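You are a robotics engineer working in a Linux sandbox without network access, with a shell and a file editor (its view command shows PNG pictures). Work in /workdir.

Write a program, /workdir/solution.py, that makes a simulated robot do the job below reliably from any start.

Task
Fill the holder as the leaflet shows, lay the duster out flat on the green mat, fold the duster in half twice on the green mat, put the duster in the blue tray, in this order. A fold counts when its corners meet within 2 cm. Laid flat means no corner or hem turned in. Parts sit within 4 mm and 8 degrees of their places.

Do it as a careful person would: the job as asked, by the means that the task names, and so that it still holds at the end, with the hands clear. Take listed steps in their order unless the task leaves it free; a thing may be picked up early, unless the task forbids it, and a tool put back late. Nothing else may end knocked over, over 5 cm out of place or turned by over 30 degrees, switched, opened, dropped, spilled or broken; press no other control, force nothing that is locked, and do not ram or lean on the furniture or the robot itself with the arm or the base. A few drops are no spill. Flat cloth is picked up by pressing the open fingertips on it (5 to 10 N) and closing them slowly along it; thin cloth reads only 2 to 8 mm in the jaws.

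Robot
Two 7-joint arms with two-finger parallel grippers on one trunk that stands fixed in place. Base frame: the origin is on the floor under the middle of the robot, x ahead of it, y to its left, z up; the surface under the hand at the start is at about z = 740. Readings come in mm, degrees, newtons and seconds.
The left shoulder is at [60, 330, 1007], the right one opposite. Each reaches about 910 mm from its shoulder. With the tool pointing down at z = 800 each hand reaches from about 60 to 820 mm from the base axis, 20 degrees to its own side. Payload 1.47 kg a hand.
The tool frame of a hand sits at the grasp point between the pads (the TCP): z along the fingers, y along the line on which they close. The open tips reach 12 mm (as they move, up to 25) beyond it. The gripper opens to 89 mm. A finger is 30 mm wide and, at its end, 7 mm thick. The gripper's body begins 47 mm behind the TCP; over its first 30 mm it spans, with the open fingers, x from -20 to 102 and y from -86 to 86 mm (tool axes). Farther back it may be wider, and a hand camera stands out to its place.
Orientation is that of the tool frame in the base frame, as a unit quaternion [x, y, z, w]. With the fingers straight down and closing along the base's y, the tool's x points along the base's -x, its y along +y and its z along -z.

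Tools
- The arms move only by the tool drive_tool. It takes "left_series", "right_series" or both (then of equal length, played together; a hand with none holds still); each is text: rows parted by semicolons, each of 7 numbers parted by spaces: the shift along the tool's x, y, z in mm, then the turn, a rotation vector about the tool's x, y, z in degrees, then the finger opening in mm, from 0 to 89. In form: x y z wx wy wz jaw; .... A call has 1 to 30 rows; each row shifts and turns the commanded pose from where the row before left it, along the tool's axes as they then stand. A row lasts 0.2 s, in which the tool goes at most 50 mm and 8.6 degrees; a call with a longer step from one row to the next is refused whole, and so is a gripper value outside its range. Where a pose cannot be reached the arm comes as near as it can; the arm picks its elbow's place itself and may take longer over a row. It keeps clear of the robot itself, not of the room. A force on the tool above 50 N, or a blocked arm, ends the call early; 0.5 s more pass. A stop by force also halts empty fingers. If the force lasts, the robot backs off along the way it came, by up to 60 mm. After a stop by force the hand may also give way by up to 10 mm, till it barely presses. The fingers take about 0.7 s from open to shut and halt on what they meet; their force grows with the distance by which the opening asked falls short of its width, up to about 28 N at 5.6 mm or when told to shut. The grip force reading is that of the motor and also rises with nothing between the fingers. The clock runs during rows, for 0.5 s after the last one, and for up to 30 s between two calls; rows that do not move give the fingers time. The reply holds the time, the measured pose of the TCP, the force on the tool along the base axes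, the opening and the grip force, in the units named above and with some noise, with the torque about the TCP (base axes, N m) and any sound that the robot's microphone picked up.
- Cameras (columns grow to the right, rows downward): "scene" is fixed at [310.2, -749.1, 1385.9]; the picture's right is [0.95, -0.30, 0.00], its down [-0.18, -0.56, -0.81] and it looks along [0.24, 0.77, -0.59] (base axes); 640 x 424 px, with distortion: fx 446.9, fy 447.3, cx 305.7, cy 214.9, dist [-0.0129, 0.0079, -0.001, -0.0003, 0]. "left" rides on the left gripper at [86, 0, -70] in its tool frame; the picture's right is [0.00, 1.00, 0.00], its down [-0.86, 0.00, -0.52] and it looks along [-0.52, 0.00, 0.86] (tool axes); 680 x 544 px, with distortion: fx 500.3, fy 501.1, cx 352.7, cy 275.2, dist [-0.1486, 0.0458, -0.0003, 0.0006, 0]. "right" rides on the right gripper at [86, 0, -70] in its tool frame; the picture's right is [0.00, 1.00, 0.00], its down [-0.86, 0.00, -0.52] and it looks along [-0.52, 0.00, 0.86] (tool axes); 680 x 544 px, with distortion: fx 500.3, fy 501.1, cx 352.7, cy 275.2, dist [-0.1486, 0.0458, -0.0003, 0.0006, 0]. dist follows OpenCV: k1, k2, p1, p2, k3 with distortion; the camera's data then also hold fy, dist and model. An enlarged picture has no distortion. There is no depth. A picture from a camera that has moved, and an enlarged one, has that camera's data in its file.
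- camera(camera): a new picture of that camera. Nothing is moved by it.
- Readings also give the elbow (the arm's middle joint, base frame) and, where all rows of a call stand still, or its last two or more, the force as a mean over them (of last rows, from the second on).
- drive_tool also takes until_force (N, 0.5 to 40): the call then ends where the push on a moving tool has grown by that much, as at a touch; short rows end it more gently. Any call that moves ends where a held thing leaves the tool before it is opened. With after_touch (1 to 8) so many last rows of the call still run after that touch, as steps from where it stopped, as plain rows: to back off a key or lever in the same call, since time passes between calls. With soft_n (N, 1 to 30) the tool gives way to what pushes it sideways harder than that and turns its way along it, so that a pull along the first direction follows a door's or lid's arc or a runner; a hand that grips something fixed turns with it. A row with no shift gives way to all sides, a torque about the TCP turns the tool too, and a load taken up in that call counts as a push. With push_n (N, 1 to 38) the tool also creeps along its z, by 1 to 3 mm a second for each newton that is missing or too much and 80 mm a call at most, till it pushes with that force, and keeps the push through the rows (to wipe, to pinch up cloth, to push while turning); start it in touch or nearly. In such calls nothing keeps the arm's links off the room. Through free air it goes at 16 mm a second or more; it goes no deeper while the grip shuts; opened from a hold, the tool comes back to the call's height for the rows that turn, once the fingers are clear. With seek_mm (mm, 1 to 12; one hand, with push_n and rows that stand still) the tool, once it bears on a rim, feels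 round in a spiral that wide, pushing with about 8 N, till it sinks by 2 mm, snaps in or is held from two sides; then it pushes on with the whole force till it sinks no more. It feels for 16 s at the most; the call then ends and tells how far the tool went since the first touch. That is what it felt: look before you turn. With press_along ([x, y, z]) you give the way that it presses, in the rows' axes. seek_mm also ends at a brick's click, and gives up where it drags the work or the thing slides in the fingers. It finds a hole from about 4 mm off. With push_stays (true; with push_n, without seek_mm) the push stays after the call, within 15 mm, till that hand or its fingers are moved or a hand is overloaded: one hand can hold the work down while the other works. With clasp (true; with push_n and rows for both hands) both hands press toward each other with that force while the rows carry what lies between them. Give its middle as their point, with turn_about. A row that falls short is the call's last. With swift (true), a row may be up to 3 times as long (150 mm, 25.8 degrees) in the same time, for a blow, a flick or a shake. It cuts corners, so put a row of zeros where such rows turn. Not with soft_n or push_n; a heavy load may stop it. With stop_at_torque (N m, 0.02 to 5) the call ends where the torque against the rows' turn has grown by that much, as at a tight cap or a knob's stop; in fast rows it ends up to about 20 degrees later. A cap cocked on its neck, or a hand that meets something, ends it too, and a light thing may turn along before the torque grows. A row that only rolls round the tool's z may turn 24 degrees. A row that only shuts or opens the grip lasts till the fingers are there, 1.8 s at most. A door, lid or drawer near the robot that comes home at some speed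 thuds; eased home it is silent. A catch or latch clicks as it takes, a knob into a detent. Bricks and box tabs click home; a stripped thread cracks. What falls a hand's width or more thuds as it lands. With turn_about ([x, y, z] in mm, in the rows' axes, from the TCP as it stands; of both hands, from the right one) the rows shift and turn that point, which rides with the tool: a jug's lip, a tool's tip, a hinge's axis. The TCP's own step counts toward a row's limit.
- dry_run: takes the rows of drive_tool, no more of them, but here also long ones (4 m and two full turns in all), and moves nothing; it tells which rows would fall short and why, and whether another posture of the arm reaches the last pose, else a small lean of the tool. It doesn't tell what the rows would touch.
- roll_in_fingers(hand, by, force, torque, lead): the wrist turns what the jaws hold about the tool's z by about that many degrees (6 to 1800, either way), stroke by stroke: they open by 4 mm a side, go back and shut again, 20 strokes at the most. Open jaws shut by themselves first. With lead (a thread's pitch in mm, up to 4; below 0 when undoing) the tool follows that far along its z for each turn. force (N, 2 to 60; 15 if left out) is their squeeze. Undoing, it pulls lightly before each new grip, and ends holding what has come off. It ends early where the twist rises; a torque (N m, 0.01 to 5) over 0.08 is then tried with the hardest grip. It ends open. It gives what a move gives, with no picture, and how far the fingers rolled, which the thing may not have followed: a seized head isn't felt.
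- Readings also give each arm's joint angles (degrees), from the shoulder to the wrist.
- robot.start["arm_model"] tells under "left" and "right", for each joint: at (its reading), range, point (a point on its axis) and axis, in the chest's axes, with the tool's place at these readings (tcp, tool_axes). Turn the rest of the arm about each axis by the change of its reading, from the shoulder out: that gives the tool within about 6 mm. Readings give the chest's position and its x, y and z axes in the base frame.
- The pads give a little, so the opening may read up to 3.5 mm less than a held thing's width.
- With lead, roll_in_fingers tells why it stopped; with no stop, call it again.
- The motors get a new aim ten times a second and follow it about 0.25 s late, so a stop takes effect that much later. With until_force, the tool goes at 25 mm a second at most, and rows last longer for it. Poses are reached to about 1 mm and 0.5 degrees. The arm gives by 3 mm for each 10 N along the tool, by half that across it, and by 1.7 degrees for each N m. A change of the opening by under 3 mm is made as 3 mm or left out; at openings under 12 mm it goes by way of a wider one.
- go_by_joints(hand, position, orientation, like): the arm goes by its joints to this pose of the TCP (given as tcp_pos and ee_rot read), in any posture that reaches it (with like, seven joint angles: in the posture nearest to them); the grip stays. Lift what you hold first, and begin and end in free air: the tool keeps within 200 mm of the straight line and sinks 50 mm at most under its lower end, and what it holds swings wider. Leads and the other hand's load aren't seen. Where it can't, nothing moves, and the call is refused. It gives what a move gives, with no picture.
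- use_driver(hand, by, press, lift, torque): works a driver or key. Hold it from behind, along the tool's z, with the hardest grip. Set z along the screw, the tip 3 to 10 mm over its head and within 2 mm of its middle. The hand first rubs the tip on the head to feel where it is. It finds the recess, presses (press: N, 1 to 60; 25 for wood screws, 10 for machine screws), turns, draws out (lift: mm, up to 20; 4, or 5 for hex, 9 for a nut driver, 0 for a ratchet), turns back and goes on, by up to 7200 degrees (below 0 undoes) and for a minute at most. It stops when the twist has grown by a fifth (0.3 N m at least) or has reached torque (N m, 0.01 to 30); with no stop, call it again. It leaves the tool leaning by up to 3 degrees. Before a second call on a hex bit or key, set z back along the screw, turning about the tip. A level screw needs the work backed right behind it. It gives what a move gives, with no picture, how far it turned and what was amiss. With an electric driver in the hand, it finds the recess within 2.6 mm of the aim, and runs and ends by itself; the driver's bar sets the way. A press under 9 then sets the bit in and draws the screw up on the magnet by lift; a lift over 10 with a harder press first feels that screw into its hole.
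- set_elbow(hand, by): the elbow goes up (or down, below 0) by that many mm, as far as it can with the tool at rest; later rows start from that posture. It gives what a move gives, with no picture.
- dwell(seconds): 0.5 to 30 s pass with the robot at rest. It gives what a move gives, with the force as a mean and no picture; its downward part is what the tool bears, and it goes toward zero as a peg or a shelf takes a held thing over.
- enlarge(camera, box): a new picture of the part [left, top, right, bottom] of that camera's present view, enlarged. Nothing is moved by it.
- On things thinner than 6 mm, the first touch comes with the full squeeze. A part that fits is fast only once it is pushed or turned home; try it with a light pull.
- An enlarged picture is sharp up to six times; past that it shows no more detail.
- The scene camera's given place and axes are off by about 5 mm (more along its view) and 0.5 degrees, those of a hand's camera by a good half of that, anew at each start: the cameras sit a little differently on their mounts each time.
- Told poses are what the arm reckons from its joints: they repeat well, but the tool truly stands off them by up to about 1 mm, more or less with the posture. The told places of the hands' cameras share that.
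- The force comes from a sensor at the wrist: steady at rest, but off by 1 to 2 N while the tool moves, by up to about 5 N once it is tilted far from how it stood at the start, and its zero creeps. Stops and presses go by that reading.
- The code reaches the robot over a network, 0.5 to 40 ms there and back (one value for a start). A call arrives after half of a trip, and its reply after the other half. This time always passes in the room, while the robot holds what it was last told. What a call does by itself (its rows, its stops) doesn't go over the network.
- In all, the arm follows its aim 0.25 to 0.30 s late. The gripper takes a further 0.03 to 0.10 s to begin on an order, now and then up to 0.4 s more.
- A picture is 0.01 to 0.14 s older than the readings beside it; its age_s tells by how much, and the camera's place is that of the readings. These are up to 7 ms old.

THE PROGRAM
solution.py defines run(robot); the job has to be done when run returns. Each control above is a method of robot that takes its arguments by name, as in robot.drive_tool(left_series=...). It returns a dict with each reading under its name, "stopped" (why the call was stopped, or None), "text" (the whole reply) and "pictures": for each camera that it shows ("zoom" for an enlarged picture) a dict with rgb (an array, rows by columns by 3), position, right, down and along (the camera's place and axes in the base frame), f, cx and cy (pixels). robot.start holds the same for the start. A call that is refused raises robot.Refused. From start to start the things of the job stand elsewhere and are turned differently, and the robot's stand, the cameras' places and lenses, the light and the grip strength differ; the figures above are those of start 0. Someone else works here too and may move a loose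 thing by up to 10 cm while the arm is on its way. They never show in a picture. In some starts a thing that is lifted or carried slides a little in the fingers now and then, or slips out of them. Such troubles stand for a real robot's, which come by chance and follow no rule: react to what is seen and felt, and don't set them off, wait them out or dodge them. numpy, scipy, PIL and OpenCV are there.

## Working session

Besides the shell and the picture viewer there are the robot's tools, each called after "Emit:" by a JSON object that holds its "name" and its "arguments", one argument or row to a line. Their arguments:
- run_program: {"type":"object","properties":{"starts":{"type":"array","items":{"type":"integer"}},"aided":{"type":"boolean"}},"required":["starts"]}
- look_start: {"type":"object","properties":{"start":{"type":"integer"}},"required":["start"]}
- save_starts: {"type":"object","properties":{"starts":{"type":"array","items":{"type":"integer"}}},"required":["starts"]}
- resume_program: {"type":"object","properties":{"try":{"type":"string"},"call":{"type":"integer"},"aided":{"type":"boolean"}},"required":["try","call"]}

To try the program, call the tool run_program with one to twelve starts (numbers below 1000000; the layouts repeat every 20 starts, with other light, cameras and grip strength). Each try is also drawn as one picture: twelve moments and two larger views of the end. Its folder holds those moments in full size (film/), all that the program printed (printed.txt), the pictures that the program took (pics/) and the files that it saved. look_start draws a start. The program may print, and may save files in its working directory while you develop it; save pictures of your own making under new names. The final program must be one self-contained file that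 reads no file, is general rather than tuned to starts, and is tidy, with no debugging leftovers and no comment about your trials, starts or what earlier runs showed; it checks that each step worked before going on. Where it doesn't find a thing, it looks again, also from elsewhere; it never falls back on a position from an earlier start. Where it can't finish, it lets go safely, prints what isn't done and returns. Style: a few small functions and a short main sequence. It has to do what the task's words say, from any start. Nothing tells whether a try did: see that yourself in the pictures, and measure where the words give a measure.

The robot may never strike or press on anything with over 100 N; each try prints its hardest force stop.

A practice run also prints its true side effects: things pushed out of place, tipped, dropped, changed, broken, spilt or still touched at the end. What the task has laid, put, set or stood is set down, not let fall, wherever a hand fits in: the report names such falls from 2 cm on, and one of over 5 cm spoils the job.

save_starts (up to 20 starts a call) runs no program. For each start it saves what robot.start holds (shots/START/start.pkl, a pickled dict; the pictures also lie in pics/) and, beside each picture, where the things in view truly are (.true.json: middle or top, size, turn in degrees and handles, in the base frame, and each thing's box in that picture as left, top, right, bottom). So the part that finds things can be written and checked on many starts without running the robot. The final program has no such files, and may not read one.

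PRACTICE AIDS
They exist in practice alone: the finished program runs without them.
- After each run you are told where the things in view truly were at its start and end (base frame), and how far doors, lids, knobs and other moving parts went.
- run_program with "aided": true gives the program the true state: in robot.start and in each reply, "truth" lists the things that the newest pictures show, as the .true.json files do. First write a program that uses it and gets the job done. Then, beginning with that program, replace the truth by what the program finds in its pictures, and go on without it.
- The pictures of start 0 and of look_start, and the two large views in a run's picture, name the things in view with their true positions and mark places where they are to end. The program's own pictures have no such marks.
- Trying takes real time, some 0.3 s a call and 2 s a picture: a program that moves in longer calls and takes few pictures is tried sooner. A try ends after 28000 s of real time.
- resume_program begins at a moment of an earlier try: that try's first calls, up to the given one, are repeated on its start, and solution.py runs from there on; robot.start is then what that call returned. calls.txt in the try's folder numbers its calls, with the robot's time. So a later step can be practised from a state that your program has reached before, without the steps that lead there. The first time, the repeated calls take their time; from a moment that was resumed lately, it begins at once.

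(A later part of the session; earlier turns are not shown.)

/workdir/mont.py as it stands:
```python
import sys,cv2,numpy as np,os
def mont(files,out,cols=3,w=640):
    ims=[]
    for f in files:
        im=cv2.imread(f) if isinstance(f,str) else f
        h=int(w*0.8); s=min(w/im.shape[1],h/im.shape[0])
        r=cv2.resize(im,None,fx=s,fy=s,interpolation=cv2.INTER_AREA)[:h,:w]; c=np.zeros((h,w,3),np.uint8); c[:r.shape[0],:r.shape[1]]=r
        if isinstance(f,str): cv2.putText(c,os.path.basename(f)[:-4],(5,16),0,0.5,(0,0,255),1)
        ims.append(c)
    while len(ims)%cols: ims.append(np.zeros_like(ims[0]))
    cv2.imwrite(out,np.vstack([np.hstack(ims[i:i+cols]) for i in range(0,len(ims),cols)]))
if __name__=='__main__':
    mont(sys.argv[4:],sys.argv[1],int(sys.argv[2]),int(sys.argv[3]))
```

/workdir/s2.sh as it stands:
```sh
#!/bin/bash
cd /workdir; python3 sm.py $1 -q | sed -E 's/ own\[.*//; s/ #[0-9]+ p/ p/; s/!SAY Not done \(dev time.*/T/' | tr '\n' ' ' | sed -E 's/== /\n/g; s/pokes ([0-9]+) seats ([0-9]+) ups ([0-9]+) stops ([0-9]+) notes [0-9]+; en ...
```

```bash
cd /workdir && sed -n 322,446p src/5_cloth.py; cat src/ridge_old.py; cat src/r_brush.py; cat sm.py
```

```text
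    off_mat = np.maximum(np.abs(shifts[:, :2]) - np.subtract(MAT_SIZE, size) / 2 + 8, 0)
    cost = (0.2 * length(shifts) + off_mat.sum(axis=1) + 4 * np.maximum(off_mat[:, 0] - 12, 0)
            + 0.5 * np.maximum(65 - holder, 0) + 6 * np.maximum(14 - holder, 0)
            + 0.5 * np.maximum(40 + (DUSTER - width) / 3 - tray, 0) + 4 * np.maximum(16 - tray, 0))
    return cost.min(), at_height(places[np.argmin(cost)], CLOTH_Z)


def laying_place(table, width=DUSTER):
    return plan_place(table, width)[1]


def plan_nudge(table, name, quarter):
    """What the duster's place would cost with the tray or the holder pushed a little by one side, and how to push."""
    flat, after = getattr(table, name), copy(table)
    way = heading(flat.yaw + 90 * quarter)
    setattr(after, name, flat._replace(centre=flat.centre + NUDGE * way))
    bounds = Flat(table.mat.centre + [20, 0, 0], 0, (420, 780))
    if outside(bounds, corners_of(getattr(after, name))).max() > 0:
        return np.inf, name, way, None, None
    place = at_height(flat.centre - way * (flat.size[quarter % 2] / 2 + 28), TABLE_Z + 10)
    obstacles, jaw = table.obstacles(), min(70, flat.size[1 - quarter % 2] - 22)
    obstacles[obstacles[:, 2] > HOLDER_Z + 5] -= 15 * way
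    cost, pose, hand = cheapest((*easy_pose(hand, place, bearing(way) + flip, obstacles, LEANS[:3], jaw), hand)
                                for hand, flip in product(SIDE, (0, 180)))
    return plan_place(after)[0] + max(0, cost - 60), name, way, hand, Pinch(cost, pose, jaw)


def make_room(arms, table):
    """Where the tray or the holder leaves too little of the mat for the duster, slide it aside by a little."""
    look_at_tray(arms, table)
    before, _ = plan_place(table)
    if before > 60 and not table.nudged:
        after, name, way, hand, push = cheapest(plan_nudge(table, *how) for how in product(("tray", "holder"), range(4)))
        if after < before - 25 and approach(arms, {hand: push}, 40):
            if arms.move({hand: push.pose}, speed=25, until_force=4):
                arms.shift([hand], (NUDGE + 13) * way, speed=20, until_force=12)
            arms.shift([hand], -15 * way, speed=60)
            withdraw(arms, [hand])
            table.nudged = True
            look_at_tray(arms, table)
            fill_holder(arms, table)


def corner_pinches(hand, corner, point, line, obstacles):
    """The ways to pinch a corner at a point, into a pleat that runs about along a line."""
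    for flip, turn in product((0, 180), (0, -25, 25, -50, 50)):
        cost, pose = easy_pose(hand, point, line + flip + turn, obstacles, LEANS)
        across = tool_axes(pose)[:, 1]
        yield Pinch(cost + abs(turn) / 2, pose, BITE, 0.45 * BITE * across * (across @ heading(corner.inward)))


def trail_path(table, hand, pose):
    """The cost and the poses of a way to lift the duster with one hand and trail it across the mat."""
    obstacles, place, side = table.obstacles(), laying_place(table), SIDE[hand]
    way = [at_height(fingertips(pose), 940)]
    way += [place + [x, 50 + side * y, z] for x, y, z in ((-20, -170, 360), (-35, 150, 35), (-35, 175, 10))]
    costs, path = zip(*(easy_pose(hand, point, side * 90, obstacles) for point in way))
    return max(costs), [shifted(pose, max(0, 900 - pose[2]) * UP), *path]


def trail_across(arms, table, hand):
    arms.move({hand: trail_path(table, hand, arms.pose(hand))[1]}, speed=140)
    release(arms, [hand], 20 * heading(SIDE[hand] * 90))
    table.duster, table.trailed = laying_place(table), heading(SIDE[hand] * 90)


def drag_out(arms, table, corner):
    """Lift the duster by one corner and trail it across the mat; tell whether that was tried."""
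    obstacles, point = table.obstacles(), corner.tip + 12 * heading(corner.inward)
    _, hand, pinch = cheapest((pinch.cost - 15 * side, hand, pinch) for hand, side in SIDE.items()
                              for pinch in corner_pinches(hand, corner, point, corner.inward, obstacles))
    if pinch.cost > 100 or not approach(arms, {hand: pinch}, 45):
        return False
    if take_cloth(arms, {hand: pinch}):
        trail_across(arms, table, hand)
    return True


def salvage(arms, table):
    """If the duster hangs from a hand where it should lie, trail it onto the mat; tell whether it did."""
    for hand in holding(arms, SIDE):
        if fingertips(arms.pose(hand))[2] > CLOTH_Z + 40:
            release(arms, [other(hand)])
            arms.travel({other(hand): arms.rest_pose(other(hand))})
            trail_across(arms, table, hand)
            return True
    return False


def abreast(table, yaws, middle, width, jaw=BITE):
    """The cost and the poses of the hands side by side, with their fingertips a width apart."""
    obstacles = table.obstacles()
    places = {hand: middle + [0, side * width / 2, 0] for hand, side in SIDE.items()}
    plans = {hand: easy_pose(hand, place, yaws[hand], walled(obstacles, place, places[other(hand)]), jaw=jaw)
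             for hand, place in places.items()}
    return sum(plan[0] for plan in plans.values()), {hand: plan[1] for hand, plan in plans.items()}


def arm_gap(hand, place, partner):
    """How near the arm that reaches for a place passes by the other hand."""
    return length(np.linspace(shoulder(hand), place, 30)[:-6, :2] - partner[:2]).min()


def plan_spread(table, cloth, pair, deep):
    """The cost, the pinches, the turn that brings the hands abreast and the way to trail, for a left and a right corner.

    An open duster is trailed so that it turns over: what the pinches have bent under then lies on top.
    """
    line = unit(pair[0].tip - pair[1].tip)
    points = {hand: corner.tip + (34 if deep and corner.angle > 68 else 8) * heading(corner.inward) - 9 * side * line
              for (hand, side), corner in zip(SIDE.items(), pair)}
    turn = wrap(90 - bearing(points["left"] - points["right"]))
    way = np.sign((cloth.centre - pair[0].tip) @ np.cross(line, UP)) if openness(cloth) > 0.62 else 1
    if abs(turn) > 100:
        return np.inf, None, turn, way
    obstacles, place = table.obstacles(), laying_place(table)
    cost, pinches = abs(turn) / 4 + 25 * (way < 0), {}
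    for (hand, side), corner in zip(SIDE.items(), pair):
        options, crowd = [], walled(obstacles, points[hand], points[other(hand)])
        for pinch in corner_pinches(hand, corner, points[hand], bearing(line), crowd):
            landing = place + np.array([way, side, 0]) * (DUSTER / 2 - 20)
            putting, end = easy_pose(hand, landing, pinch.pose[3] + turn, obstacles)
            options.append((pinch.cost + min(putting, 60) + strain(hand, end) + turn_cost(hand, [pinch.pose, end]), pinch))
        least, pinches[hand] = cheapest(options)
        cost += least + 2 * max(0, 170 - arm_gap(hand, points[hand], points[other(hand)])) + 200 * (pinches[hand].cost > 110)
def raise_ridge(arms, table, cloth):
    """Push up a ridge across the middle of a halved duster, near enough to the fold for both layers to follow."""
    hems, crease = hem_spots(cloth)[FOLDS[1].spots]
    place, obstacles = crease + TUNE['inset'] * unit(hems - crease), table.obstacles()
    cost, pose, hand = cheapest((*easy_pose(hand, place, bearing(crease - hems) + flip, obstacles, LEANS, TUNE['wide']), hand)
                                for hand, flip in product(SIDE, (0, 180)))
    pinches = {hand: Pinch(cost, pose, TUNE['wide'])}
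    if approach(arms, pinches, 30):
        touch_down(arms, pinches)
        rub_fingers(arms, pinches, 20)
        arms.shift([hand], 40 * UP, speed=80, jaw=24)


SD = -1
RNG = np.random.default_rng()
P = dict(d=30, out=6, peak=85, z=9, brush=30, bz=2, depth=26, tip=0, short=(67, 54), pat=1)
def cs(arms, tag, at=None, half=70):
    c = np.mean([fingertips(arms.pose(h)) for h in SIDE], axis=0) if at is None else at
    snap(arms, c, half)
    log('SAY', tag, np.array(Dev.truth['duster']['own_corners']).astype(int), [arms.opening(h) for h in SIDE])
def leaned(pose, place, lean):
    rotation = Rotation.from_rotvec(np.cross(UP, lean), degrees=True).as_matrix()
    return tip_pose(place, *pose_of(place, rotation @ tool_axes(pose))[3:])
def plan_turn(table, cloth, side, near):
    far, obstacles = other(near), table.obstacles()
    starts, ends = (cloth.frame[[2, 3]], cloth.frame[[1, 0]])[::side]
    onward, line = unit((ends - starts).sum(axis=0)), unit(starts[1] - starts[0])
    slant, inward, bite = unit(onward + line), unit(onward - line), P['d'] + P['out']
    pinches = {near: Pinch(0, tip_pose(starts[0] + (P['depth'] - 15) * slant, bearing(slant), 0, 0), 2 * P['depth'] + 12),
               far: Pinch(0, tip_pose(starts[1] + (P['d'] - bite / 2) * inward, bearing(slant) + 180, 0, 0), bite, bite / 2 * inward)}
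    goals = ends - np.outer(P['short'], onward) - np.outer([-2, 21], unit(ends[1] - ends[0]))
    cost, paths = 0, {}
    for (hand, pinch), goal, lean in zip(pinches.items(), goals, (-12, 14)):
        start = fingertips(pinch.pose) + pinch.drift
        paths[hand] = [leaned(pinch.pose, start + k * (goal - start) + up * UP, lean * line + P['tip'] * k * onward)
                       for k, up in ((0.12, 0.45 * P['peak']), (0.45, P['peak']), (0.65, P['peak']), (0.92, 0.45 * P['peak']), (1, P['z']))]
        cost += max(strain(hand, p) + crowding(p, w, obstacles) for p, w in [(pinch.pose, pinch.bite)] + [(p, 20) for p in paths[hand]])
        cost += turn_cost(hand, [pinch.pose, *paths[hand]])
    gap = min(arm_gap(far, b, a) for a, b in (starts, goals))
    log('SAY', side, near, cost, gap, min(clearance(a, 20, gripper_points(b, 20)) for a, b in zip(*paths.values())))
    return cost + max(0, 120 - gap) / 2 - 20 * side, pinches, paths, onward, line
def turn_over(arms, table, cloth):
    cost, pinches, paths, onward, line = cheapest(plan_turn(table, cloth, *how) for how in product(P['sides'], SIDE))
    near, far = pinches
    over = shifted(pinches[near].pose, 16 * UP)
    if not approach(arms, {near: pinches[near]._replace(pose=shifted(over, -70 * line))}, 10): return
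    if not arms.move({far: [*way_out(far, pinches[far].pose)[::-1], shifted(pinches[far].pose, 30 * UP)]}, jaw=pinches[far].bite): return
    pinch_once(arms, {far: pinches[far]})
    arms.move({far: leaned(arms.pose(far), fingertips(arms.pose(far)) - 16 * UP, 30 * line)})
    if not arms.move({near: over}): return
    pinch_once(arms, {near: pinches[near]})
    cs(arms, 'pinched')
    arms.move(paths, speed=90)
    cs(arms, 'end')
    arms.grip(SIDE, 20, steps=3)
    cs(arms, 'opened')
    arms.shift(SIDE, onward * P['brush'] + P['bz'] * UP, speed=50)
    cs(arms, 'brushed')
    arms.shift(SIDE, -20 * UP, speed=25, until_force=3)
    for h in SIDE: arms.press_down(h, 8, 3)
    cs(arms, 'pressed')
    withdraw(arms, SIDE)
def run(robot):
    arms, table = resumed(robot)
    P['brush'] = 55; P['sides'] = [SD]; log('SAY', str(P['tip']), str(P['sides']))
    try:
        cloth = look_at_cloth(arms, table)
        turn_over(arms, table, cloth); Dev.last = 'fold'; log('ACT', 'fold_second', None); cloth = see(arms, table)
    except Exception:
        import traceback; log(traceback.format_exc()[-600:])
    log('DONE')
import sys, glob, re, json, numpy as np
for d in sorted(sum((glob.glob(f'/workdir/runs/{a}*') for a in sys.argv[1:] if a[0] != '-'), [])):
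    L = open(d + '/log.txt').read().split('\n'); k = next((i for i, l in enumerate(L) if 'HOLDER DONE' in l), 0)
    H = '\n'.join(L[:k]); out = [f"== {d.split('/')[-1]} pokes {H.count('press_along')} seats {H.count(' seat ')} ups {H.count('turn_up')} stops {H.count('STOP')} notes {H.count('NOTE')}; end {L[-2].split()[0]}s\n"]
    own = None; rest = L[k + 1:]
    for i, l in enumerate(rest):
        m = re.match(r' *\d+ +[\d.]+ #(\d+) +(.*)', l)
        if not m:
            if l.strip() and not l.startswith('  '): out.append(l[:100] + '\n')
            continue
        n, t = m.groups()
        if t.startswith('TRUE'): own = np.array(json.loads(re.search(r'\[\[.*\]\]', t).group()))
        elif t.startswith('SEEN'):
            w = t.split(); a = float(w[3]); last = next((o for o in out[::-1] if o.startswith('>')), ''); nxt = next((x for x in rest[i:] if '>> ' in x), '')
            s = f"{a*100:.0f}"; fr = np.array(json.loads(w[11])); long = False
            if 'fold' in last or 'put' in last:
                long = True; s += f" #{n} {w[1]} d{w[7]} e{w[9]}"
                if own is not None:
                    if 'first' in last:
                        o = own[np.argsort(-own[:, 1])]; prs = [p[np.argsort(p[:, 2])] for p in (o[:2], o[2:])]
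                        s += ' GAP' + str([(p[1] - p[0]).tolist() for p in prs]).replace(' ', '')
                    else:
                        o = own[np.argsort(own[:, 2])]; s += ' GAP %.0f ' % np.linalg.norm(own - own[:, None], axis=2).max() + str((o[1:] - o[0]).tolist()).replace(' ', '')
            elif a > 0.74 and ('-v' in sys.argv or 'wipe' not in nxt and ('-q' not in sys.argv or 'spread' not in nxt)):
                long = True; s += f" #{n} {w[1]} f{w[5]}"
                if own is not None: s += ' own' + str([(own[np.argmin(np.linalg.norm(own[:, :2] - q, axis=1))] - [*q, 743]).tolist() for q in fr]).replace(' ', '').replace('],[', ' ')
            out.append(s + ('\n' if long else ' '))
        elif t.startswith('ACT'): out.append('>' + t[4:].replace(' True', '').replace(' None', '').replace('spread', 'S').replace('drag_out', 'D').replace('wipe', 'w')[:60] + ' ')
        elif t.startswith('HELD'): out.append(re.sub(r'(\.\d)0', r'\1', t[5:]).strip() if '-q' not in sys.argv else '')
        elif t.startswith(("STOP", "NOTE", "SAY")) and "guard" not in t: out.append('!' + re.sub(r'stopped in row \d+|; the comm.*', '', t)[:110] + ("\n" if t.startswith("SAY") and "pinch " not in t else " "))
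        elif t.startswith('pinch') and t.endswith('False'): out.append('!miss ')
    print(re.sub(r'!STOP +\((l|r)\w+ hand\): the held thing left the tool', '!LOST', ''.join(out)).replace('!SAY pinch ', 'P').replace('>S False', 's').rstrip())
```

```bash
cd /workdir && diff src_044/5_cloth.py src/5_cloth.py; cat sub.py; ls runs | tail -40; ./s2.sh 044
```

```text
96a97,108
> def exact_frame(arms, table, cloth):
>     """The duster's frame, seen from over its left and its right end with the camera turned about, so that errors cancel."""
>     hand, frames = "left" if cloth.centre[1] > 0 else "right", {}
>     for side in (SIDE[hand], -SIDE[hand]):
>         eye = at_height(cloth.centre, TABLE_Z + 450) + [0, 70 * side, 0]
>         arms.travel_alone(hand, view_pose(hand, eye, -90 * side), jaw=OPEN, settle=1)
>         frames[side] = (see_cloth(arms.look(hand), table) or cloth).frame
>     frame = (frames[1] + frames[-1]) / 2
>     frame[:, 1] = [*frames[1][:2, 1], *frames[-1][2:, 1]]
>     return frame
> 
> 
119c131
<     return np.r_[np.max([dents(cloth), short - 4, np.roll(short, 1) - 4], axis=0), np.maximum(narrow - 8, hollow - 4)]
---
>     return np.r_[np.max([dents(cloth), short - 8, np.roll(short, 1) - 8], axis=0), np.maximum(narrow - 8, hollow - 4)]
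242a255,259
> def touch_down(arms, pinches):
>     arms.move({hand: [shifted(pinch.pose, 14 * UP), shifted(pinch.pose, -22 * UP)]
>                for hand, pinch in pinches.items()}, speed=25, until_force=3)
> 
> 
245,246c262
<     arms.move({hand: [shifted(pinch.pose, 14 * UP), shifted(pinch.pose, -16 * UP)]
<                for hand, pinch in pinches.items()}, speed=25, until_force=3)
---
>     touch_down(arms, pinches)
250a267,284
> def grip_ridge(arms, pinches):
>     """Pinch up a halved duster near its fold, then shut the other hand on the ridge that rises at its hems.
> 
>     That hand stays just clear of the cloth, or it would take the upper layer alone. Tell whether it holds both.
>     """
>     near, far = sorted(pinches, key=lambda hand: pinches[hand].pose[0])
>     arms.jaws[far] = TUNE['wide']
>     touch_down(arms, pinches)
>     arms.drive({hand: [[0] * 6 + [arms.jaws[hand]]] * 4 for hand in pinches}, push_n=4)
>     arms.shift([near], TUNE['hover'] * UP)
>     rub_fingers(arms, {far: pinches[far]})
>     STAGE(arms, near, 'ridge')
>     arms.grip([near], 0)
>     STAGE(arms, near, 'shut')
>     arms.shift(pinches, 18 * UP, speed=60)
>     return min(map(arms.opening, pinches)) > 3
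> 
> 
260,274d293
< def pinch_doubled(arms, pinches):
<     """Pinch a halved duster at its fold, then at its hems till the jaws hold both; tell whether they do."""
<     near, far = sorted(pinches, key=lambda hand: pinches[hand].pose[0])
<     if not pinch_up(arms, {far: pinches[far]}):
<         return False
<     arms.shift([far], 10 * UP, speed=60)
<     for wider in (0, 0, 4, 8):
<         pinch_once(arms, {near: pinches[near]}, wider)
<         if 3.2 < arms.opening(near) < 6.2:
<             return True
<         arms.shift([near], -24 * UP, speed=25, until_force=3)
<         rub_fingers(arms, {near: pinches[near]}, pinches[near].bite + wider + 6)
<     return False
< 
< 
288c307
<     held = (pinch_doubled if doubled else pinch_up)(arms, pinches)
---
>     held = (grip_ridge if doubled else pinch_up)(arms, pinches)
517c536
<     for beyond, turn in product((2, -10), range(0, 360, 45)):
---
>     for beyond, turn in product((2, -10), range(45, 360, 90)):
521c540
<         options.append((cost + 3 * (2 - beyond) + abs(abs(wrap(2 * turn)) / 2 - TUNE["wipe"]) / 2 + turn_cost(hand, [first, last])
---
>         options.append((cost + 3 * (2 - beyond) + turn_cost(hand, [first, last])
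558c577
<     """Wipe out what is turned in round an open duster, and the corners that were held; give how it then lies."""
---
>     """Wipe out what is turned in round an open duster; give how it then lies."""
562,565c581,582
<         spots, flaw = hem_spots(cloth), flaws(cloth)
<         held = (unit(spots - cloth.centre) @ table.trailed > 0.3) & (np.arange(8) < 4)
<         needs = (flaw > allowed - 4 * held) * ~wiped * (flaw + 15 * held)
<         if openness(cloth) < 0.84 or needs.max() == 0 or not lies_clear(table, cloth):
---
>         flaw = flaws(cloth) * ~wiped
>         if openness(cloth) < 0.84 or flaw.max() <= allowed or not lies_clear(table, cloth):
567,569c584,585
<         worst = np.argmax(needs)
<         wipe(arms, table, cloth, spots[worst], flaw[worst])
<         wiped[worst] = True
---
>         wipe(arms, table, cloth, hem_spots(cloth)[np.argmax(flaw)], flaw.max())
>         wiped[np.argmax(flaw)] = True
575c591
<     for count in range(TUNE["goes"]):
---
>     for count in range(20):
590,591d605
< TUNE = dict(goes=20, wipe=0)
< 
594c608,609
< FOLDS = (Fold([4, 6], [-16, 16], 38, 0, 3), Fold([5, 7], [-20, 20], 36, 0, 9))
---
> FOLDS = (Fold([4, 6], [-16, 16], 38, 0, 3), Fold([5, 7], [-18, 55], 40, 0, 9))
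> TUNE = dict(hover=4, wide=54)
604c619
<         for lean in range(0, 31, 3) if abs(turn) < 125 else ():
---
>         for lean in range(0, 40, 3) if abs(turn) < 125 else ():
632a648
>     cloth = cloth._replace(frame=exact_frame(arms, table, cloth))
import re
class F:
    def __init__(s, p): s.p = '/workdir/src/' + p; s.s = open(s.p).read()
    def sub(s, name, new):
        m = re.search(r'^(def|class) %s[(:].*?(?=^\S|\Z)' % name, s.s, re.S | re.M); assert m, name
        s.s = s.s[:m.start()] + (new.strip('\n') + '\n\n\n' if new.strip() else '') + s.s[m.end():]; s.save()
    def rep(s, a, b):
        assert s.s.count(a) == 1, (s.s.count(a), a); s.s = s.s.replace(a, b); s.save()
    def save(s): open(s.p, 'w').write(s.s)
037_start107
038_start44
039_start44
040_start107
041_start44
042_start44
043_start44
044_start120
044_start122
044_start123
044_start124
044_start125
044_start128
044_start130
044_start131
044_start135
044_start137
044_start138
044_start139
045_start123
046_start123
047_start123
048_start123
049_start123
050_start123
051_start123
052_start123
053_start123
054_start123
055_start123
056_start123
057_start123
058_start123
059_start123
060_start123
061_start123
062_start123
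063_start123
064_start123
065_start123

044_start120 H0,5,0,0 2048s 23 D 28 S 83 S 98 w3 92 w0 94 w1 94 p34 
  F1 50 p35 d[3,4,7,1] e[140,283,140,272] GAP[[-2,1,4],[-3,3,1]] P3.50 P2.40 P3.50 
  F2 28 p36 d[9,29,6,3] e[163,152,147,144] GAP 49 [[-9,-2,3],[-12,-2,4],[-38,-29,9]] S 43 S 50 S* 98 w0 89 w3 94 w2 96 S 93 w3 90 w0 91 w2 91 w1 88 w5 90 S 93 w0 87 w3 92 w2 91 S 93 w3 93 w1 87 w0 91 w2 93 w5 93 w7 96 p71 
  F1 50 p72 d[2,8,9,2] e[141,290,140,269] GAP[[2,-17,10],[7,-5,19]] T 
044_start122 H8,5,0,0 2012s 20 D 34 S 40 S 93 w0 91 w3 92 w1 93 p34 
  F1 48 p35 d[3,6,4,2] e[138,280,137,270] GAP[[0,4,3],[-2,11,1]] P2.80 P9.40 P9.40 P9.40 P8.00 
  F2 44 p36 d[3,4,8,3] e[139,256,141,237] GAP 259 [[-13,-259,0],[-15,-238,0],[-2,-2,3]] S 63 S 82 S 94 w0 89 w3 93 S 90 w0 94 w3 90 w2 92 w1 87 w5 89 S 93 w0 95 p58 
  F1 49 p59 d[3,3,6,2] e[137,276,138,273] GAP[[-1,-2,6],[3,0,4]] T 
044_start123 H0,5,0,0 1134s 23 D 42 S 33 S 60 S 77 S 94 w2 95 p34 
  F1 50 p35 d[2,7,4,3] e[139,282,139,277] GAP[[-6,-10,3],[2,-4,11]] P4.00 P4.50 
  F2 26 p36 d[3,11,2,4] e[143,149,140,139] GAP 26 [[-4,-5,0],[18,9,1],[0,-1,8]] 
  PUT 26 p39 d[6,4,3,3] e[143,141,138,143] GAP 14 [[-4,6,3],[-9,8,3],[-6,5,12]] !SAY All done. 
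044_start124 H7,5,0,0 2012s 21 D 49 S 76 S 79 S 97 w1 97 w3 98 p34 
  F1 52 p35 d[3,6,18,1] e[140,291,150,278] GAP[[4,13,12],[-30,16,7]] S 53 S* 47 S* 71 S 98 w0 91 w3 91 w2 90 w5 90 w1 90 w7 90 S 95 w3 54 S 95 w0 90 w3 94 S 93 w3 91 w2 87 w0 88 w5 91 w1 88 w7 91 S 97 w0 92 w3 91 w2 93 p73 T 
044_start125 H5,5,0,0 2008s 24 D 34 S 95 w3 90 w0 90 w2 90 w4 91 !miss S 91 w3 90 w1 89 w0 92 w5 92 w7 92 S 98 w0 94 p42 
  F1 49 p43 d[2,3,4,7] e[140,280,137,273] GAP[[-3,-1,2],[-2,-2,9]] P3.20 P4.00 
  F2 26 p44 d[4,9,9,4] e[147,143,143,140] GAP 18 [[-8,-4,0],[-9,-6,7],[-1,2,16]] 
  PUT 26 p47 d[14,3,4,2] e[148,139,138,146] GAP 25 [[-1,1,1],[-3,0,9],[10,-19,12]] D 33 S 46 S 88 w0 89 w3 88 w1 91 w2 91 S 95 w0 92 w3 94 w1 97 S 94 w3 96 p69 T 
044_start128 H1,5,0,0 1787s 23 D 39 S 86 w3 90 !LOST w2 91 w0 91 S 96 w0 93 w3 95 w2 91 w1 94 S 98 w3 94 w1 90 w0 90 w5 95 !LOST !miss S 94 S 93 S 90 w1 88 w2 81 S 95 w1 95 w2 96 w0 98 p55 
  F1 51 p56 d[2,8,1,2] e[141,284,137,279] GAP[[8,5,17],[4,11,3]] P3.10 P4.40 
  F2 26 p57 d[6,2,8,2] e[147,144,142,139] GAP 22 [[-6,-3,7],[-10,1,11],[12,2,13]] 
  PUT 26 p60 d[3,7,3,5] e[144,141,139,145] GAP 17 [[-2,2,10],[2,-11,13],[3,4,14]] !SAY All done. 
044_start130 H2,5,0,0 2080s 25 D 30 S 73 S 86 w3 97 no w0 96 !LOST S 97 w0 98 p38 
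  F1 50 p39 d[2,3,4,1] e[140,278,138,277] GAP[[-1,1,3],[3,-4,1]] P4.50 P2.40 P2.40 P2.40 P2.40 !LOST 
  F2 45 p40 d[3,26,7,2] e[147,269,137,242] GAP 269 [[6,-223,0],[26,29,0],[14,-240,4]] S 61 S 68 S 96 S 97 w3 98 p55 
  F1 51 p56 d[2,4,6,1] e[140,282,138,277] GAP[[-4,3,1],[3,-8,3]] P2.90 P2.40 P4.00 
  F2 26 p57 d[15,6,6,3] e[143,142,146,142] GAP 25 [[-3,1,1],[20,-9,4],[2,-9,5]] T 
044_start131 H0,5,0,0 2068s 23 D 37 S 84 w3 88 w0 95 S 97 w3 94 w1 95 w0 96 !LOST S 85 w1 95 p38 D 43 S 38 S 51 S 89 w2 89 w0 87 w3 89 w5 89 w7 90 S 94 w0 89 w3 90 w1 92 w2 92 S 39 S 74 S 76 S 95 w2 95 p66 
  F1 50 p67 d[2,6,6,2] e[138,284,139,272] GAP[[2,9,4],[2,15,17]] T 
044_start135 H5,5,0,0 2077s 21 D 38 S 63 S 94 w0 95 S 96 w3 96 w0 97 w1 93 p36 
  F1 49 p37 d[2,6,5,2] e[140,281,138,271] GAP[[1,1,8],[0,4,10]] P3.10 P3.10 P3.90 
  F2 26 p38 d[3,13,3,4] e[146,148,140,136] GAP 31 [[-17,-17,0],[7,2,0],[-13,-8,10]] S 54 S 95 w3 89 w0 94 w2 93 S 95 w3 97 w0 97 p55 
  F1 49 p56 d[3,3,4,1] e[137,279,138,274] GAP[[1,3,1],[1,8,2]] P3.10 P3.90 
  F2 25 p57 d[4,6,4,3] e[145,139,142,135] GAP 27 [[2,-5,0],[14,-23,2],[18,-14,5]] 
  PUT 26 p60 d[8,7,4,6] e[145,142,135,152] GAP 27 [[2,13,2],[7,14,4],[-2,-11,5]] D 22 T 
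044_start137 H2,5,0,0 1216s 22 D 44 S 34 S 83 !LOST S 43 S 95 w0 97 w3 99 p35 
  F1 50 p36 d[2,5,8,2] e[139,283,142,278] GAP[[0,0,2],[-3,6,14]] P3.60 P4.00 
  F2 26 p37 d[4,8,5,3] e[146,145,142,139] GAP 26 [[-7,-6,2],[-7,-4,3],[12,-2,19]] !LOST 
  PUT 26 p40 d[4,8,6,3] e[146,145,142,140] GAP 26 [[-7,-6,2],[-7,-4,3],[12,-2,19]] 
  PUT 25 p43 d[6,3,4,3] e[140,138,136,146] GAP 20 [[-5,5,3],[-5,5,5],[-4,-7,18]] !SAY All done. 
044_start138 H0,5,0,0 2009s 23 S 87 w3 87 w5 86 w7 83 S 95 w3 93 w0 96 p32 
  F1 50 p33 d[3,5,6,1] e[140,283,141,275] GAP[[5,3,1],[0,6,10]] P0.00 P6.00 P3.60 
  F2 29 p34 d[4,11,32,17] e[148,174,141,155] GAP 37 [[-12,30,0],[-8,2,1],[-2,36,8]] P2.00 S 60 S 98 p42 
  F1 51 p43 d[2,5,3,2] e[141,284,137,278] GAP[[0,-5,6],[3,-7,11]] P2.90 P4.00 
  F2 26 p44 d[10,8,5,4] e[148,140,143,142] GAP 28 [[-24,-7,0],[-26,-11,2],[-20,-5,15]] 
  PUT 28 p47 d[24,7,5,10] e[153,145,142,158] GAP 38 [[15,-3,7],[-11,18,16],[-13,19,20]] D 35 S 42 S 66 S 96 w0 92 w3 91 w1 92 p63 T 
044_start139 H2,7,0,1 2007s 24 D 34 S 34 S 50 S 61 !LOST S 31 !STOP  (right hand): the force on the tool passed its limit at 50 N (the readings are from after the stop) S 75 S 94 no w3 95 w2 95 S 94 w0 94 w3 95 w2 97 S 94 w0 88 w2 89 S 85 no w3 85 w2 83 S 95 no w3 95 w1 95 S 96 w0 91 no w3 91 w2 92 S 89 no w3 89 p75 T 
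```

```bash
cd /workdir && cat src/q.py; echo -----; cat src/q_turn.py | head -60; echo ----; for r in 045 046 047 048 049 050 051 052 053 054 055 056 057 058 059 060; do python3 sm.py $r | grep -vE "SAY -?1 (left|right)" | cut -c1-150; done
```

```text
def state(arms, tag, half=60, hand=None):
    c = np.mean([fingertips(arms.pose(h)) for h in ([hand] if hand else SIDE)], axis=0)
    snap(arms, c - min(50, c[2] - 760) * UP, half)
    d = np.array(Dev.truth['duster']['own_corners'])
    log('SAY', tag, (d - c).round().astype(int), [arms.opening(h) for h in SIDE])
def tilted(poses, angle):
    middle = np.mean([fingertips(pose) for pose in poses.values()], axis=0)
    rotation = Rotation.from_euler("x", angle, degrees=True).as_matrix()
    return {hand: pose_of(middle + rotation @ (pose[:3] - middle), rotation @ tool_axes(pose)) for hand, pose in poses.items()}
_sw = swing_abreast
def swing_abreast(arms, middle, turn, tip=0):
    arms.shift(SIDE, 190 * UP, speed=100); state(arms, 'hang', 150)
    lifted = poses_of(arms, SIDE)
    for angle in (25, 0, -18, 0):
        arms.move(tilted(lifted, angle), settle=2); state(arms, 'tilt%d' % angle, 150)
    arms.move({h: [tilted(lifted, a)[h] for a in (13, -9, 6, -3, 0)] for h in SIDE}, settle=2); state(arms, 'annealed', 150)
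    arms.move({h: [shifted(lifted[h], [0, a, 0]) for a in (45, -45, 45, -40, 35, -30, 25, -20, 10, 0)] for h in SIDE}, speed=245, settle=4); state(arms, 'shaken', 150)
    start = np.mean([fingertips(pose) for pose in lifted.values()], axis=0)
    way = [carried(lifted, start + share * (middle - start), share * turn, share * tip) for share in np.linspace(0, 1, 7)]
    arms.move({hand: [poses[hand] for poses in way] for hand in SIDE}, speed=140, settle=1)
def run(robot):
    arms, table = resumed(robot)
    try:
        cloth = look_at_cloth(arms, table)
        TUNE['over'] = 36
        fold(arms, table, cloth, FOLDS[0]); cloth = see(arms, table)
        f = cloth.frame; hand = 'right'
        for share, inset, lean in ((0.5, 20, 20), (0.2, 20, 20), (0.8, 20, 20), (0.35, 0, 0), (0.65, 0, 0)):
            p = Pinch(0, tip_pose(f[1] + share * (f[2] - f[1]) + [inset, 0, 0], 180, -lean, 0), 36)
            approach(arms, {hand: p}, 20); pinch_once(arms, {hand: p})
            arms.robot.enlarge(camera=hand, box=[130, 200, 570, 543]); log('SAY', share, arms.opening(hand), true_cloth().astype(int))
            arms.shift([hand], -24 * UP, speed=25, until_force=3); rub_fingers(arms, {hand: p}, 42); arms.shift([hand], 30 * UP)
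    except Exception:
        import traceback; log(traceback.format_exc()[-600:])
    log('DONE')
-----
P = dict(d=30, out=6, roll1=0, peak=85, z=9, brush=30, bz=2, press=6.5, depth=24)
def cs(arms, tag, at=None, half=70):
    c = np.mean([fingertips(arms.pose(h)) for h in SIDE], axis=0) if at is None else at
    snap(arms, c, half)
    log('SAY', tag, np.array(Dev.truth['duster']['own_corners']).astype(int), [arms.opening(h) for h in SIDE])
def rolled(pose, axis, angle, place):
    R = Rotation.from_rotvec(axis * angle, degrees=True).as_matrix()
    return tip_pose(place, *pose_of(place, R @ tool_axes(pose))[3:])
def turn_over(arms, table, cloth):
    FL, NL, NR, FR = cloth.frame
    u, line = unit(NL + FL - NR - FR), unit(FR - NR)
    wf, wn = unit(u - line), unit(u + line)
    bite = P['d'] + P['out']
    goals = [FL - P['d'] * wn, NL - P['depth'] * wf - 15 * wn]
    obstacles, plans = table.obstacles(), []
    for far, near in permutations(SIDE):
      for f1, f2 in product((0, 180), repeat=2):
        pinches = {far: Pinch(0, tip_pose(FR + (P['d'] - bite / 2) * wf, bearing(wn) + f1, 0, 0), bite, bite / 2 * wf),
                   near: Pinch(0, tip_pose(NR + (P['depth'] - 15) * wn, bearing(wn) + f2, 0, 0), 2 * P['depth'] + 12)}
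        g = {h: shifted(p.pose, p.drift) for h, p in pinches.items()}
        gap = clearance(g['left'], 32, gripper_points(g['right'], 32))
        paths = {}
        for h, goal in zip((far, near), goals):
            s = fingertips(g[h])
            paths[h] = [rolled(g[h], np.cross(UP, line), 14 if h == far else -12, s + k * (goal - s) + up * UP) for k, up in ((0.12, 0.45 * P['peak']), (0.4, P['peak']), (0.6, P['peak']), (0.9, 0.4 * P['peak']), (1, P['z']))]
        cost = sum(max(strain(h, p) + crowding(p, bite, obstacles) for p in [g[h], *paths[h]]) + turn_cost(h, [g[h], *paths[h]]) for h in SIDE)
        plans.append((cost + 100 * (f1 + 180 - f2 > 0) * 0 + 1000 * (tool_axes(g[far])[0, 0] < 0) + 1000 * (tool_axes(g[near])[0, 0] > 0), pinches, paths, gap))
    cost, pinches, paths, gap = cheapest(plans)
    log('SAY', 'cost', [int(p[0]) for p in plans], [int(p[3]) for p in plans])
    far, near = pinches
    if not approach(arms, {far: pinches[far]}, 30): return
    pinch_once(arms, {far: pinches[far]})
    arms.move({far: rolled(arms.pose(far), np.cross(UP, line), 30, fingertips(arms.pose(far)) - 16 * UP)})
    arms.jaws[near] = pinches[near].bite
    over = shifted(pinches[near].pose, 16 * UP)
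    if not arms.move({near: [*way_out(near, shifted(over, [-25, 0, 0]))[::-1], over]}): return
    pinch_once(arms, {near: pinches[near]})
    cs(arms, 'pinched')
    arms.move({h: p[:2] for h, p in paths.items()}, speed=90)
    cs(arms, 'mid', half=110)
    arms.move({h: p[2:] for h, p in paths.items()}, speed=90)
    cs(arms, 'end')
    arms.grip(SIDE, 20, steps=3)
    cs(arms, 'opened')
    arms.shift(SIDE, u * P['brush'] + P['bz'] * UP, speed=50)
    cs(arms, 'brushed')
    withdraw(arms, SIDE)
def run(robot):
    arms, table = resumed(robot)
    try:
        cloth = look_at_cloth(arms, table)
        turn_over(arms, table, cloth); Dev.last = 'fold'; log('ACT', 'fold_second', None); cloth = see(arms, table)
    except Exception:
        import traceback; log(traceback.format_exc()[-600:])
    log('DONE')
----
== 045_start123 pokes 0 seats 0 ups 0 stops 0 notes 0; end 829s
26 !SAY cost (611.17 171.83) {right:[635.7,-322.2,773.3,184.1,15.0,0.0] left:[521.1,-330.3,773.3,4.1,15.0,0.0]}
!NOTE left : the arm is stretched; short by 39.0 mm and 0.0 degrees) !NOTE left : the arm is stretched; short by 29.0 mm and 0.0 degrees) >fold_second
KeyError: 'left'
== 046_start123 pokes 0 seats 0 ups 0 stops 0 notes 0; end 728s
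50 !SAY cost (92.86 69.23) {right:[475.0,-146.9,773.3,181.1,15.0,0.0] left:[359.8,-149.0,773.3,1.1,15.0,0.0]}
!SAY pinched [[347,119,743],[341,108,746],[345,-132,757],[349,-151,743]] (2.40 0.00)
!SAY mid [[347,119,743],[341,108,746],[344,-38,828],[349,-151,743]] (2.40 0.00)
!SAY end [[349,126,742],[345,124,743],[342,101,750],[318,-90,752]] (2.40 0.00)
!SAY opened [[349,126,742],[346,124,743],[345,102,755],[330,-108,748]] (32.30 32.00)
!SAY brushed [[349,127,742],[345,125,743],[349,130,750],[330,-108,748]] (32.30 32.00)
>fold_second 34 #24 p2 d[2,5,6,86] e[139,244,141,246] GAP 239 [[-4,-2,1],[-19,-235,6],[0,3,8]]
== 047_start123 pokes 0 seats 0 ups 0 stops 0 notes 0; end 549s
50 !SAY T 2 26 8 12 0 1 6.50 w 1.90 [[-1,-16,3],[-28,-13,-54]]
49 !SAY T 3 26 8 0 0 1 6.50 w 0.00 
49 !SAY T 1 34 6 12 45 1 6.50 w 2.90 [[5,-7,-3],[-29,-19,-54]]
49 !SAY T 0 34 6 0 45 1 6.50 w 2.90 
49 !SAY T 2 26 8 22 0 1 6.50 w 0.00 [[6,-18,-48],[-30,-14,-53]]
49 !SAY T 3 26 8 12 0 1 6.50 w 0.00 
49 !SAY T 1 34 6 22 45 1 6.50 w 2.90 [[2,-3,-1],[-2,-4,5]]
48 !SAY T 0 26 8 0 90 1 6.50 w 2.40 
49 !SAY T 2 26 8 6 0 1 6.50 w 1.90 [[0,-10,4],[14,-23,-3]]
49 !SAY T 1 34 6 6 45 1 6.50 w 2.90 [[1,-3,-1],[3,-6,6]]
49 !SAY T 2 26 8 12 90 1 6.50 w 2.90 [[-12,-3,11],[7,-5,23]]
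48 !SAY T 1 26 8 12 0 1 6.50 w 1.60 [[0,-1,-6],[-18,7,-94]]
38
== 048_start123 pokes 0 seats 0 ups 0 stops 0 notes 0; end 409s
50 !SAY T 2 22 14 0 -45 0 6.50 w 2.90 [[4,3,0],[7,7,25]]
49 !SAY T 1 26 8 4 0 1 6.50 w 2.40 [[-1,-10,7],[-12,1,-3]]
49 !SAY T 3 22 14 0 -45 0 6.50 w 1.90 
48 !SAY T 0 34 6 4 45 1 6.50 w 2.90 
48 !SAY T 2 26 8 4 0 1 6.50 w 2.40 [[0,-17,7],[-29,-12,-54]]
48 !LOST !SAY T 1 26 14 0 -45 0 6.50 w 1.90 [[1,0,-9],[8,9,18]]
47 !SAY T 2 34 6 4 45 1 6.50 w 1.90 [[-7,5,15],[-13,-17,-43]]
48 !SAY T 1 26 8 4 90 1 6.50 w 4.00 [[-5,-1,-2],[-2,-1,26]]
48
== 049_start123 pokes 0 seats 0 ups 0 stops 0 notes 0; end 8s
50 !SAY cost (1426 1008 1426 1009 1420 1421 1009 1010) (-15 -15 -13 -14 -14 -15 -13 -15)
>fold_second 50 #6 p2 d[2,7,4,3] e[139,282,139,276] GAP 278 [[-2,-274,0],[-6,-10,3],[0,-278,11]]
== 050_start123 pokes 0 seats 0 ups 0 stops 0 notes 0; end 149s
50 !SAY cost (1408 2008 408 1009 1200 2201 11 1011) (-16 -16 -13 -14 -14 -16 -13 -16)
P3.20 !SAY pinched [[350,119,743],[344,108,746],[357,-146,772],[358,-146,758]] (3.20 3.20)
!SAY mid [[350,119,743],[345,109,746],[353,-49,848],[357,-48,834]] (2.90 3.20)
!SAY end [[350,120,743],[345,115,743],[351,102,774],[355,101,759]] (3.20 3.20)
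!SAY opened [[350,120,743],[345,115,744],[352,119,783],[356,101,762]] (19.50 20.30)
!SAY brushed [[350,119,743],[345,114,745],[358,162,745],[353,143,763]] (19.50 20.30)
>fold_second 27 #29 p2 d[9,11,3,1] e[139,166,137,144] GAP 49 [[-6,-43,2],[-11,-48,4],[-2,-16,18]]
== 051_start123 pokes 0 seats 0 ups 0 stops 0 notes 0; end 202s
50 P2.90 P3.50 !SAY both [[-53,134,-22],[-62,117,-18],[-67,-116,-11],[-64,-123,-22]] (2.90 3.50)
!SAY hang [[-30,21,-152],[-61,13,-120],[-55,-19,-125],[-16,-23,-152]] (2.90 3.50)
!SAY brink [[18,-29,-171],[0,57,-119],[-8,55,-129],[-7,-47,-174]] (2.90 3.50)
(2.9 3.5) 100>fold_second 32 #36 p2 d[5,50,50,7] e[188,189,190,143] GAP 120 [[-51,-109,1],[-53,-90,3],[-7,-5,5]]
== 052_start123 pokes 0 seats 0 ups 0 stops 0 notes 0; end 1094s
95 #4 p1 f[4,4,4,3,-2,2,-3,2] own[[-7,-6,12 -2,-5,-1 1,3,10 -1,-1,0]]
!SAY hang [[21,132,-119],[5,126,-126],[-17,-140,-120],[12,-128,-125]] (2.40 2.90)
!SAY tilt25 [[23,168,-53],[6,163,-63],[-14,-78,-169],[10,-68,-168]] (2.40 2.90)
!SAY tilt0 [[20,133,-119],[4,125,-125],[-16,-140,-120],[12,-128,-124]] (2.40 2.90)
!SAY tilt-18 [[19,91,-154],[2,82,-158],[-23,-169,-71],[16,-154,-80]] (2.40 2.90)
!SAY tilt0 [[18,133,-119],[2,126,-125],[-17,-140,-120],[11,-127,-125]] (2.40 2.90)
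!SAY annealed [[19,133,-119],[4,125,-126],[-18,-140,-120],[12,-128,-125]] (2.40 2.90)
!SAY shaken [[18,133,-119],[2,126,-126],[-18,-140,-119],[10,-128,-124]] (2.40 2.90)
(2.4 2.9) 240>fold_first 50 #33 p2 d[2,7,3,3] e[139,281,138,278] GAP[[-5,-9,5],[1,-5,12]]
!SAY 0.50 2.90 [[306,110,736],[297,95,741],[295,-134,746],[309,-147,740]]
!SAY 0.20 4.80 [[304,95,732],[302,88,745],[288,-128,738],[303,-140,735]]
!SAY 0.80 2.90 [[304,118,734],[300,116,744],[292,-116,750],[301,-140,735]]
!SAY 0.35 3.20 [[293,92,717],[286,86,727],[289,-111,713],[301,-135,717]]
!SAY 0.65 2.40 [[309,111,713],[287,108,725],[283,-89,713],[301,-141,716]]
== 053_start123 pokes 0 seats 0 ups 0 stops 0 notes 0; end 588s
50 !SAY N1
P1.60 P3.50 P1.90 P2.40 P4.00 (3.2 1.9) 99>fold_second 27 #48 p2 d[15,32,8,17] e[165,158,148,139] GAP 48 [[-9,6,1],[-32,-14,7],[6,15,8]]
P2.40 (2.4)>put_side 28 #60 p3 d[12,15,26,16] e[167,166,152,134] GAP 37 [[-34,-3,1],[-19,-20,3],[-7,-24,14]]
!SAY Z [2.3,3.4,2.3,1.2,0.7,0.9,-0.3,-0.1,0.0,0.0] [[38,7],[7,16],[27,30],[39,32]]
P2.40 (2.4)>put_hem 28 #94 p4 d[8,16,28,13] e[167,166,152,130] GAP 35 [[-35,1,2],[-21,-17,2],[-12,-21,12]]
== 054_start123 pokes 0 seats 0 ups 0 stops 0 notes 0; end 259s
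50 !SAY left 95.40 19.27 20.00
!SAY right 36.12 18.98 20.00
!SAY pinched [415,119,772] [[-53,-10,6],[-55,-10,19],[-69,-260,-18],[-70,-256,-29]] (2.90 1.60) 124
!SAY hang [260,-13,1046] [[12,-52,6],[30,-52,-21],[49,40,-270],[1,-64,-233]] (2.90 1.60) 124
!SAY trailed [537,-12,877] [[11,-51,5],[23,-47,-33],[-169,35,-134],[-130,-71,-134]] (2.90 1.60) 123
!SAY back [456,-14,831] [[12,-52,6],[43,-44,-28],[-88,37,-88],[-50,-69,-88]] (2.90 1.60) 125
!SAY end [393,39,750] [[11,-53,5],[37,-47,-4],[-25,-15,-7],[17,-123,-7]] (2.90 1.60) 127
!SAY opened [393,39,750] [[-1,-42,11],[33,-50,-4],[-26,-15,-7],[18,-123,-7]] (40.00 40.30) 127
>fold_second 31 #40 p2 d[8,13,62,34] e[151,196,157,192] GAP 116 [[-44,107,0],[-25,75,2],[14,71,3]]
== 055_start123 pokes 0 seats 0 ups 0 stops 0 notes 0; end 164s
!SAY 35 [1]
P4.50 !SAY pinched [[345,112,743],[340,102,746],[353,-153,774],[353,-150,759]] (4.50 2.90)
!NOTE right: the arm is stretched; short by 17.0 mm and 2.0 degrees) !SAY end [[345,112,743],[341,105,747],[343,62,780],[348,55,767]] (2.40 3.20)
!SAY opened [[345,112,743],[341,105,746],[352,117,774],[350,53,766]] (19.50 20.00)
!NOTE right: the arm is stretched; short by 9.0 mm and 0.0 degrees) !SAY brushed [[345,113,743],[341,108,744],[353,122,757],[345,76,766]] (19.50 20.00
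>fold_second 25 #26 p2 d[2,5,3,2] e[139,148,136,138] GAP 41 [[-4,-5,2],[0,9,9],[5,-25,32]]
== 056_start123 pokes 0 seats 0 ups 0 stops 0 notes 0; end 48s
!SAY 0 [-1]
!NOTE right: the arm would meet the other arm; short by 45.0 mm and 0.0 degrees) >fold_second 49 #14 p2 d[5,6,5,3] e[134,281,138,275] GAP 275 [[-4,-27
== 057_start123 pokes 0 seats 0 ups 0 stops 0 notes 0; end 112s
!SAY 0 [1]
!LOST P4.00 !SAY pinched [[345,114,743],[340,104,746],[367,-140,786],[360,-144,748]] (4.00 0.00)
!SAY end [[345,114,743],[341,108,746],[352,67,784],[356,56,750]] (4.00 0.00)
!SAY opened [[345,113,743],[341,108,747],[351,66,787],[350,57,754]] (20.00 20.00)
!SAY brushed [[345,115,743],[341,109,745],[364,139,741],[346,117,760]] (20.00 20.00)
!SAY pressed [[345,115,743],[341,110,744],[365,143,745],[346,114,746]] (20.30 20.00)
>fold_second 23 #32 p2 d[1,17,3,2] e[143,158,138,124] GAP 44 [[22,30,1],[-4,-5,2],[2,10,13]]
== 058_start123 pokes 0 seats 0 ups 0 stops 0 notes 0; end 140s
!SAY 0 [-1]
P2.40 !SAY pinched [[352,119,769],[356,116,778],[346,-145,754],[345,-142,743]] (2.40 2.40)
!SAY end [[347,-88,768],[349,-91,778],[345,-147,753],[345,-142,743]] (3.20 2.40)
!SAY opened [[347,-93,775],[350,-97,778],[344,-147,752],[345,-142,743]] (20.30 19.50)
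!SAY brushed [[350,-158,777],[340,-165,755],[342,-147,744],[345,-142,743]] (20.30 19.50)
!SAY pressed [[350,-158,762],[343,-168,743],[342,-147,743],[345,-142,742]] (20.30 20.80)
>fold_second 27 #32 p2 d[3,7,2,6] e[142,151,140,143] GAP 27 [[-2,-4,1],[-4,-25,9],[-4,-19,12]]
== 059_start123 pokes 0 seats 0 ups 0 stops 0 notes 0; end 105s
P1.90 !SAY pinched [[351,115,743],[346,105,746],[354,-151,756],[350,-146,743]] (2.90 1.90)
!SAY end [[351,120,743],[346,113,745],[345,127,760],[455,6,764]] (3.20 1.90)
!SAY opened [[351,119,743],[346,112,746],[349,128,763],[457,3,757]] (24.00 24.00)
!SAY brushed [[351,119,743],[346,112,746],[340,108,758],[458,5,756]] (24.00 24.00)
>fold_second 24 #30 p2 d[18,11,3,17] e[147,141,135,143] GAP 157 [[-5,-7,3],[107,-114,13],[-11,-11,15]]
== 060_start123 pokes 0 seats 0 ups 0 stops 0 notes 0; end 117s
P3.20 !SAY pinched [[354,118,762],[356,117,766],[343,-143,754],[342,-140,743]] (3.20 2.40)
!SAY end [[354,-151,760],[353,-150,764],[342,-144,754],[342,-140,743]] (3.50 2.40)
!SAY opened [[356,-145,763],[389,-207,749],[340,-144,750],[342,-140,743]] (23.70 24.00)
!SAY brushed [[358,-161,764],[386,-209,749],[342,-144,753],[342,-140,743]] (23.70 24.00)
>fold_second 28 #31 p2 d[7,12,36,3] e[148,181,163,136] GAP 81 [[41,-69,7],[0,-4,11],[20,-40,19]]
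```

```bash
cd /workdir && ls runs/058_start123/pics; python3 mont.py v/a.jpg 3 500 $(ls runs/058_start123/pics/*zoom.png | tail -6)
```

```text
228_zoom.json
228_zoom.png
230_scene.json
230_scene.png
232_right.json
232_right.png
246_scene.json
246_scene.png
247_zoom.json
247_zoom.png
249_zoom.json
249_zoom.png
251_zoom.json
251_zoom.png
253_zoom.json
253_zoom.png
257_zoom.json
257_zoom.png
262_right.json
262_right.png
263_zoom.json
263_zoom.png
```

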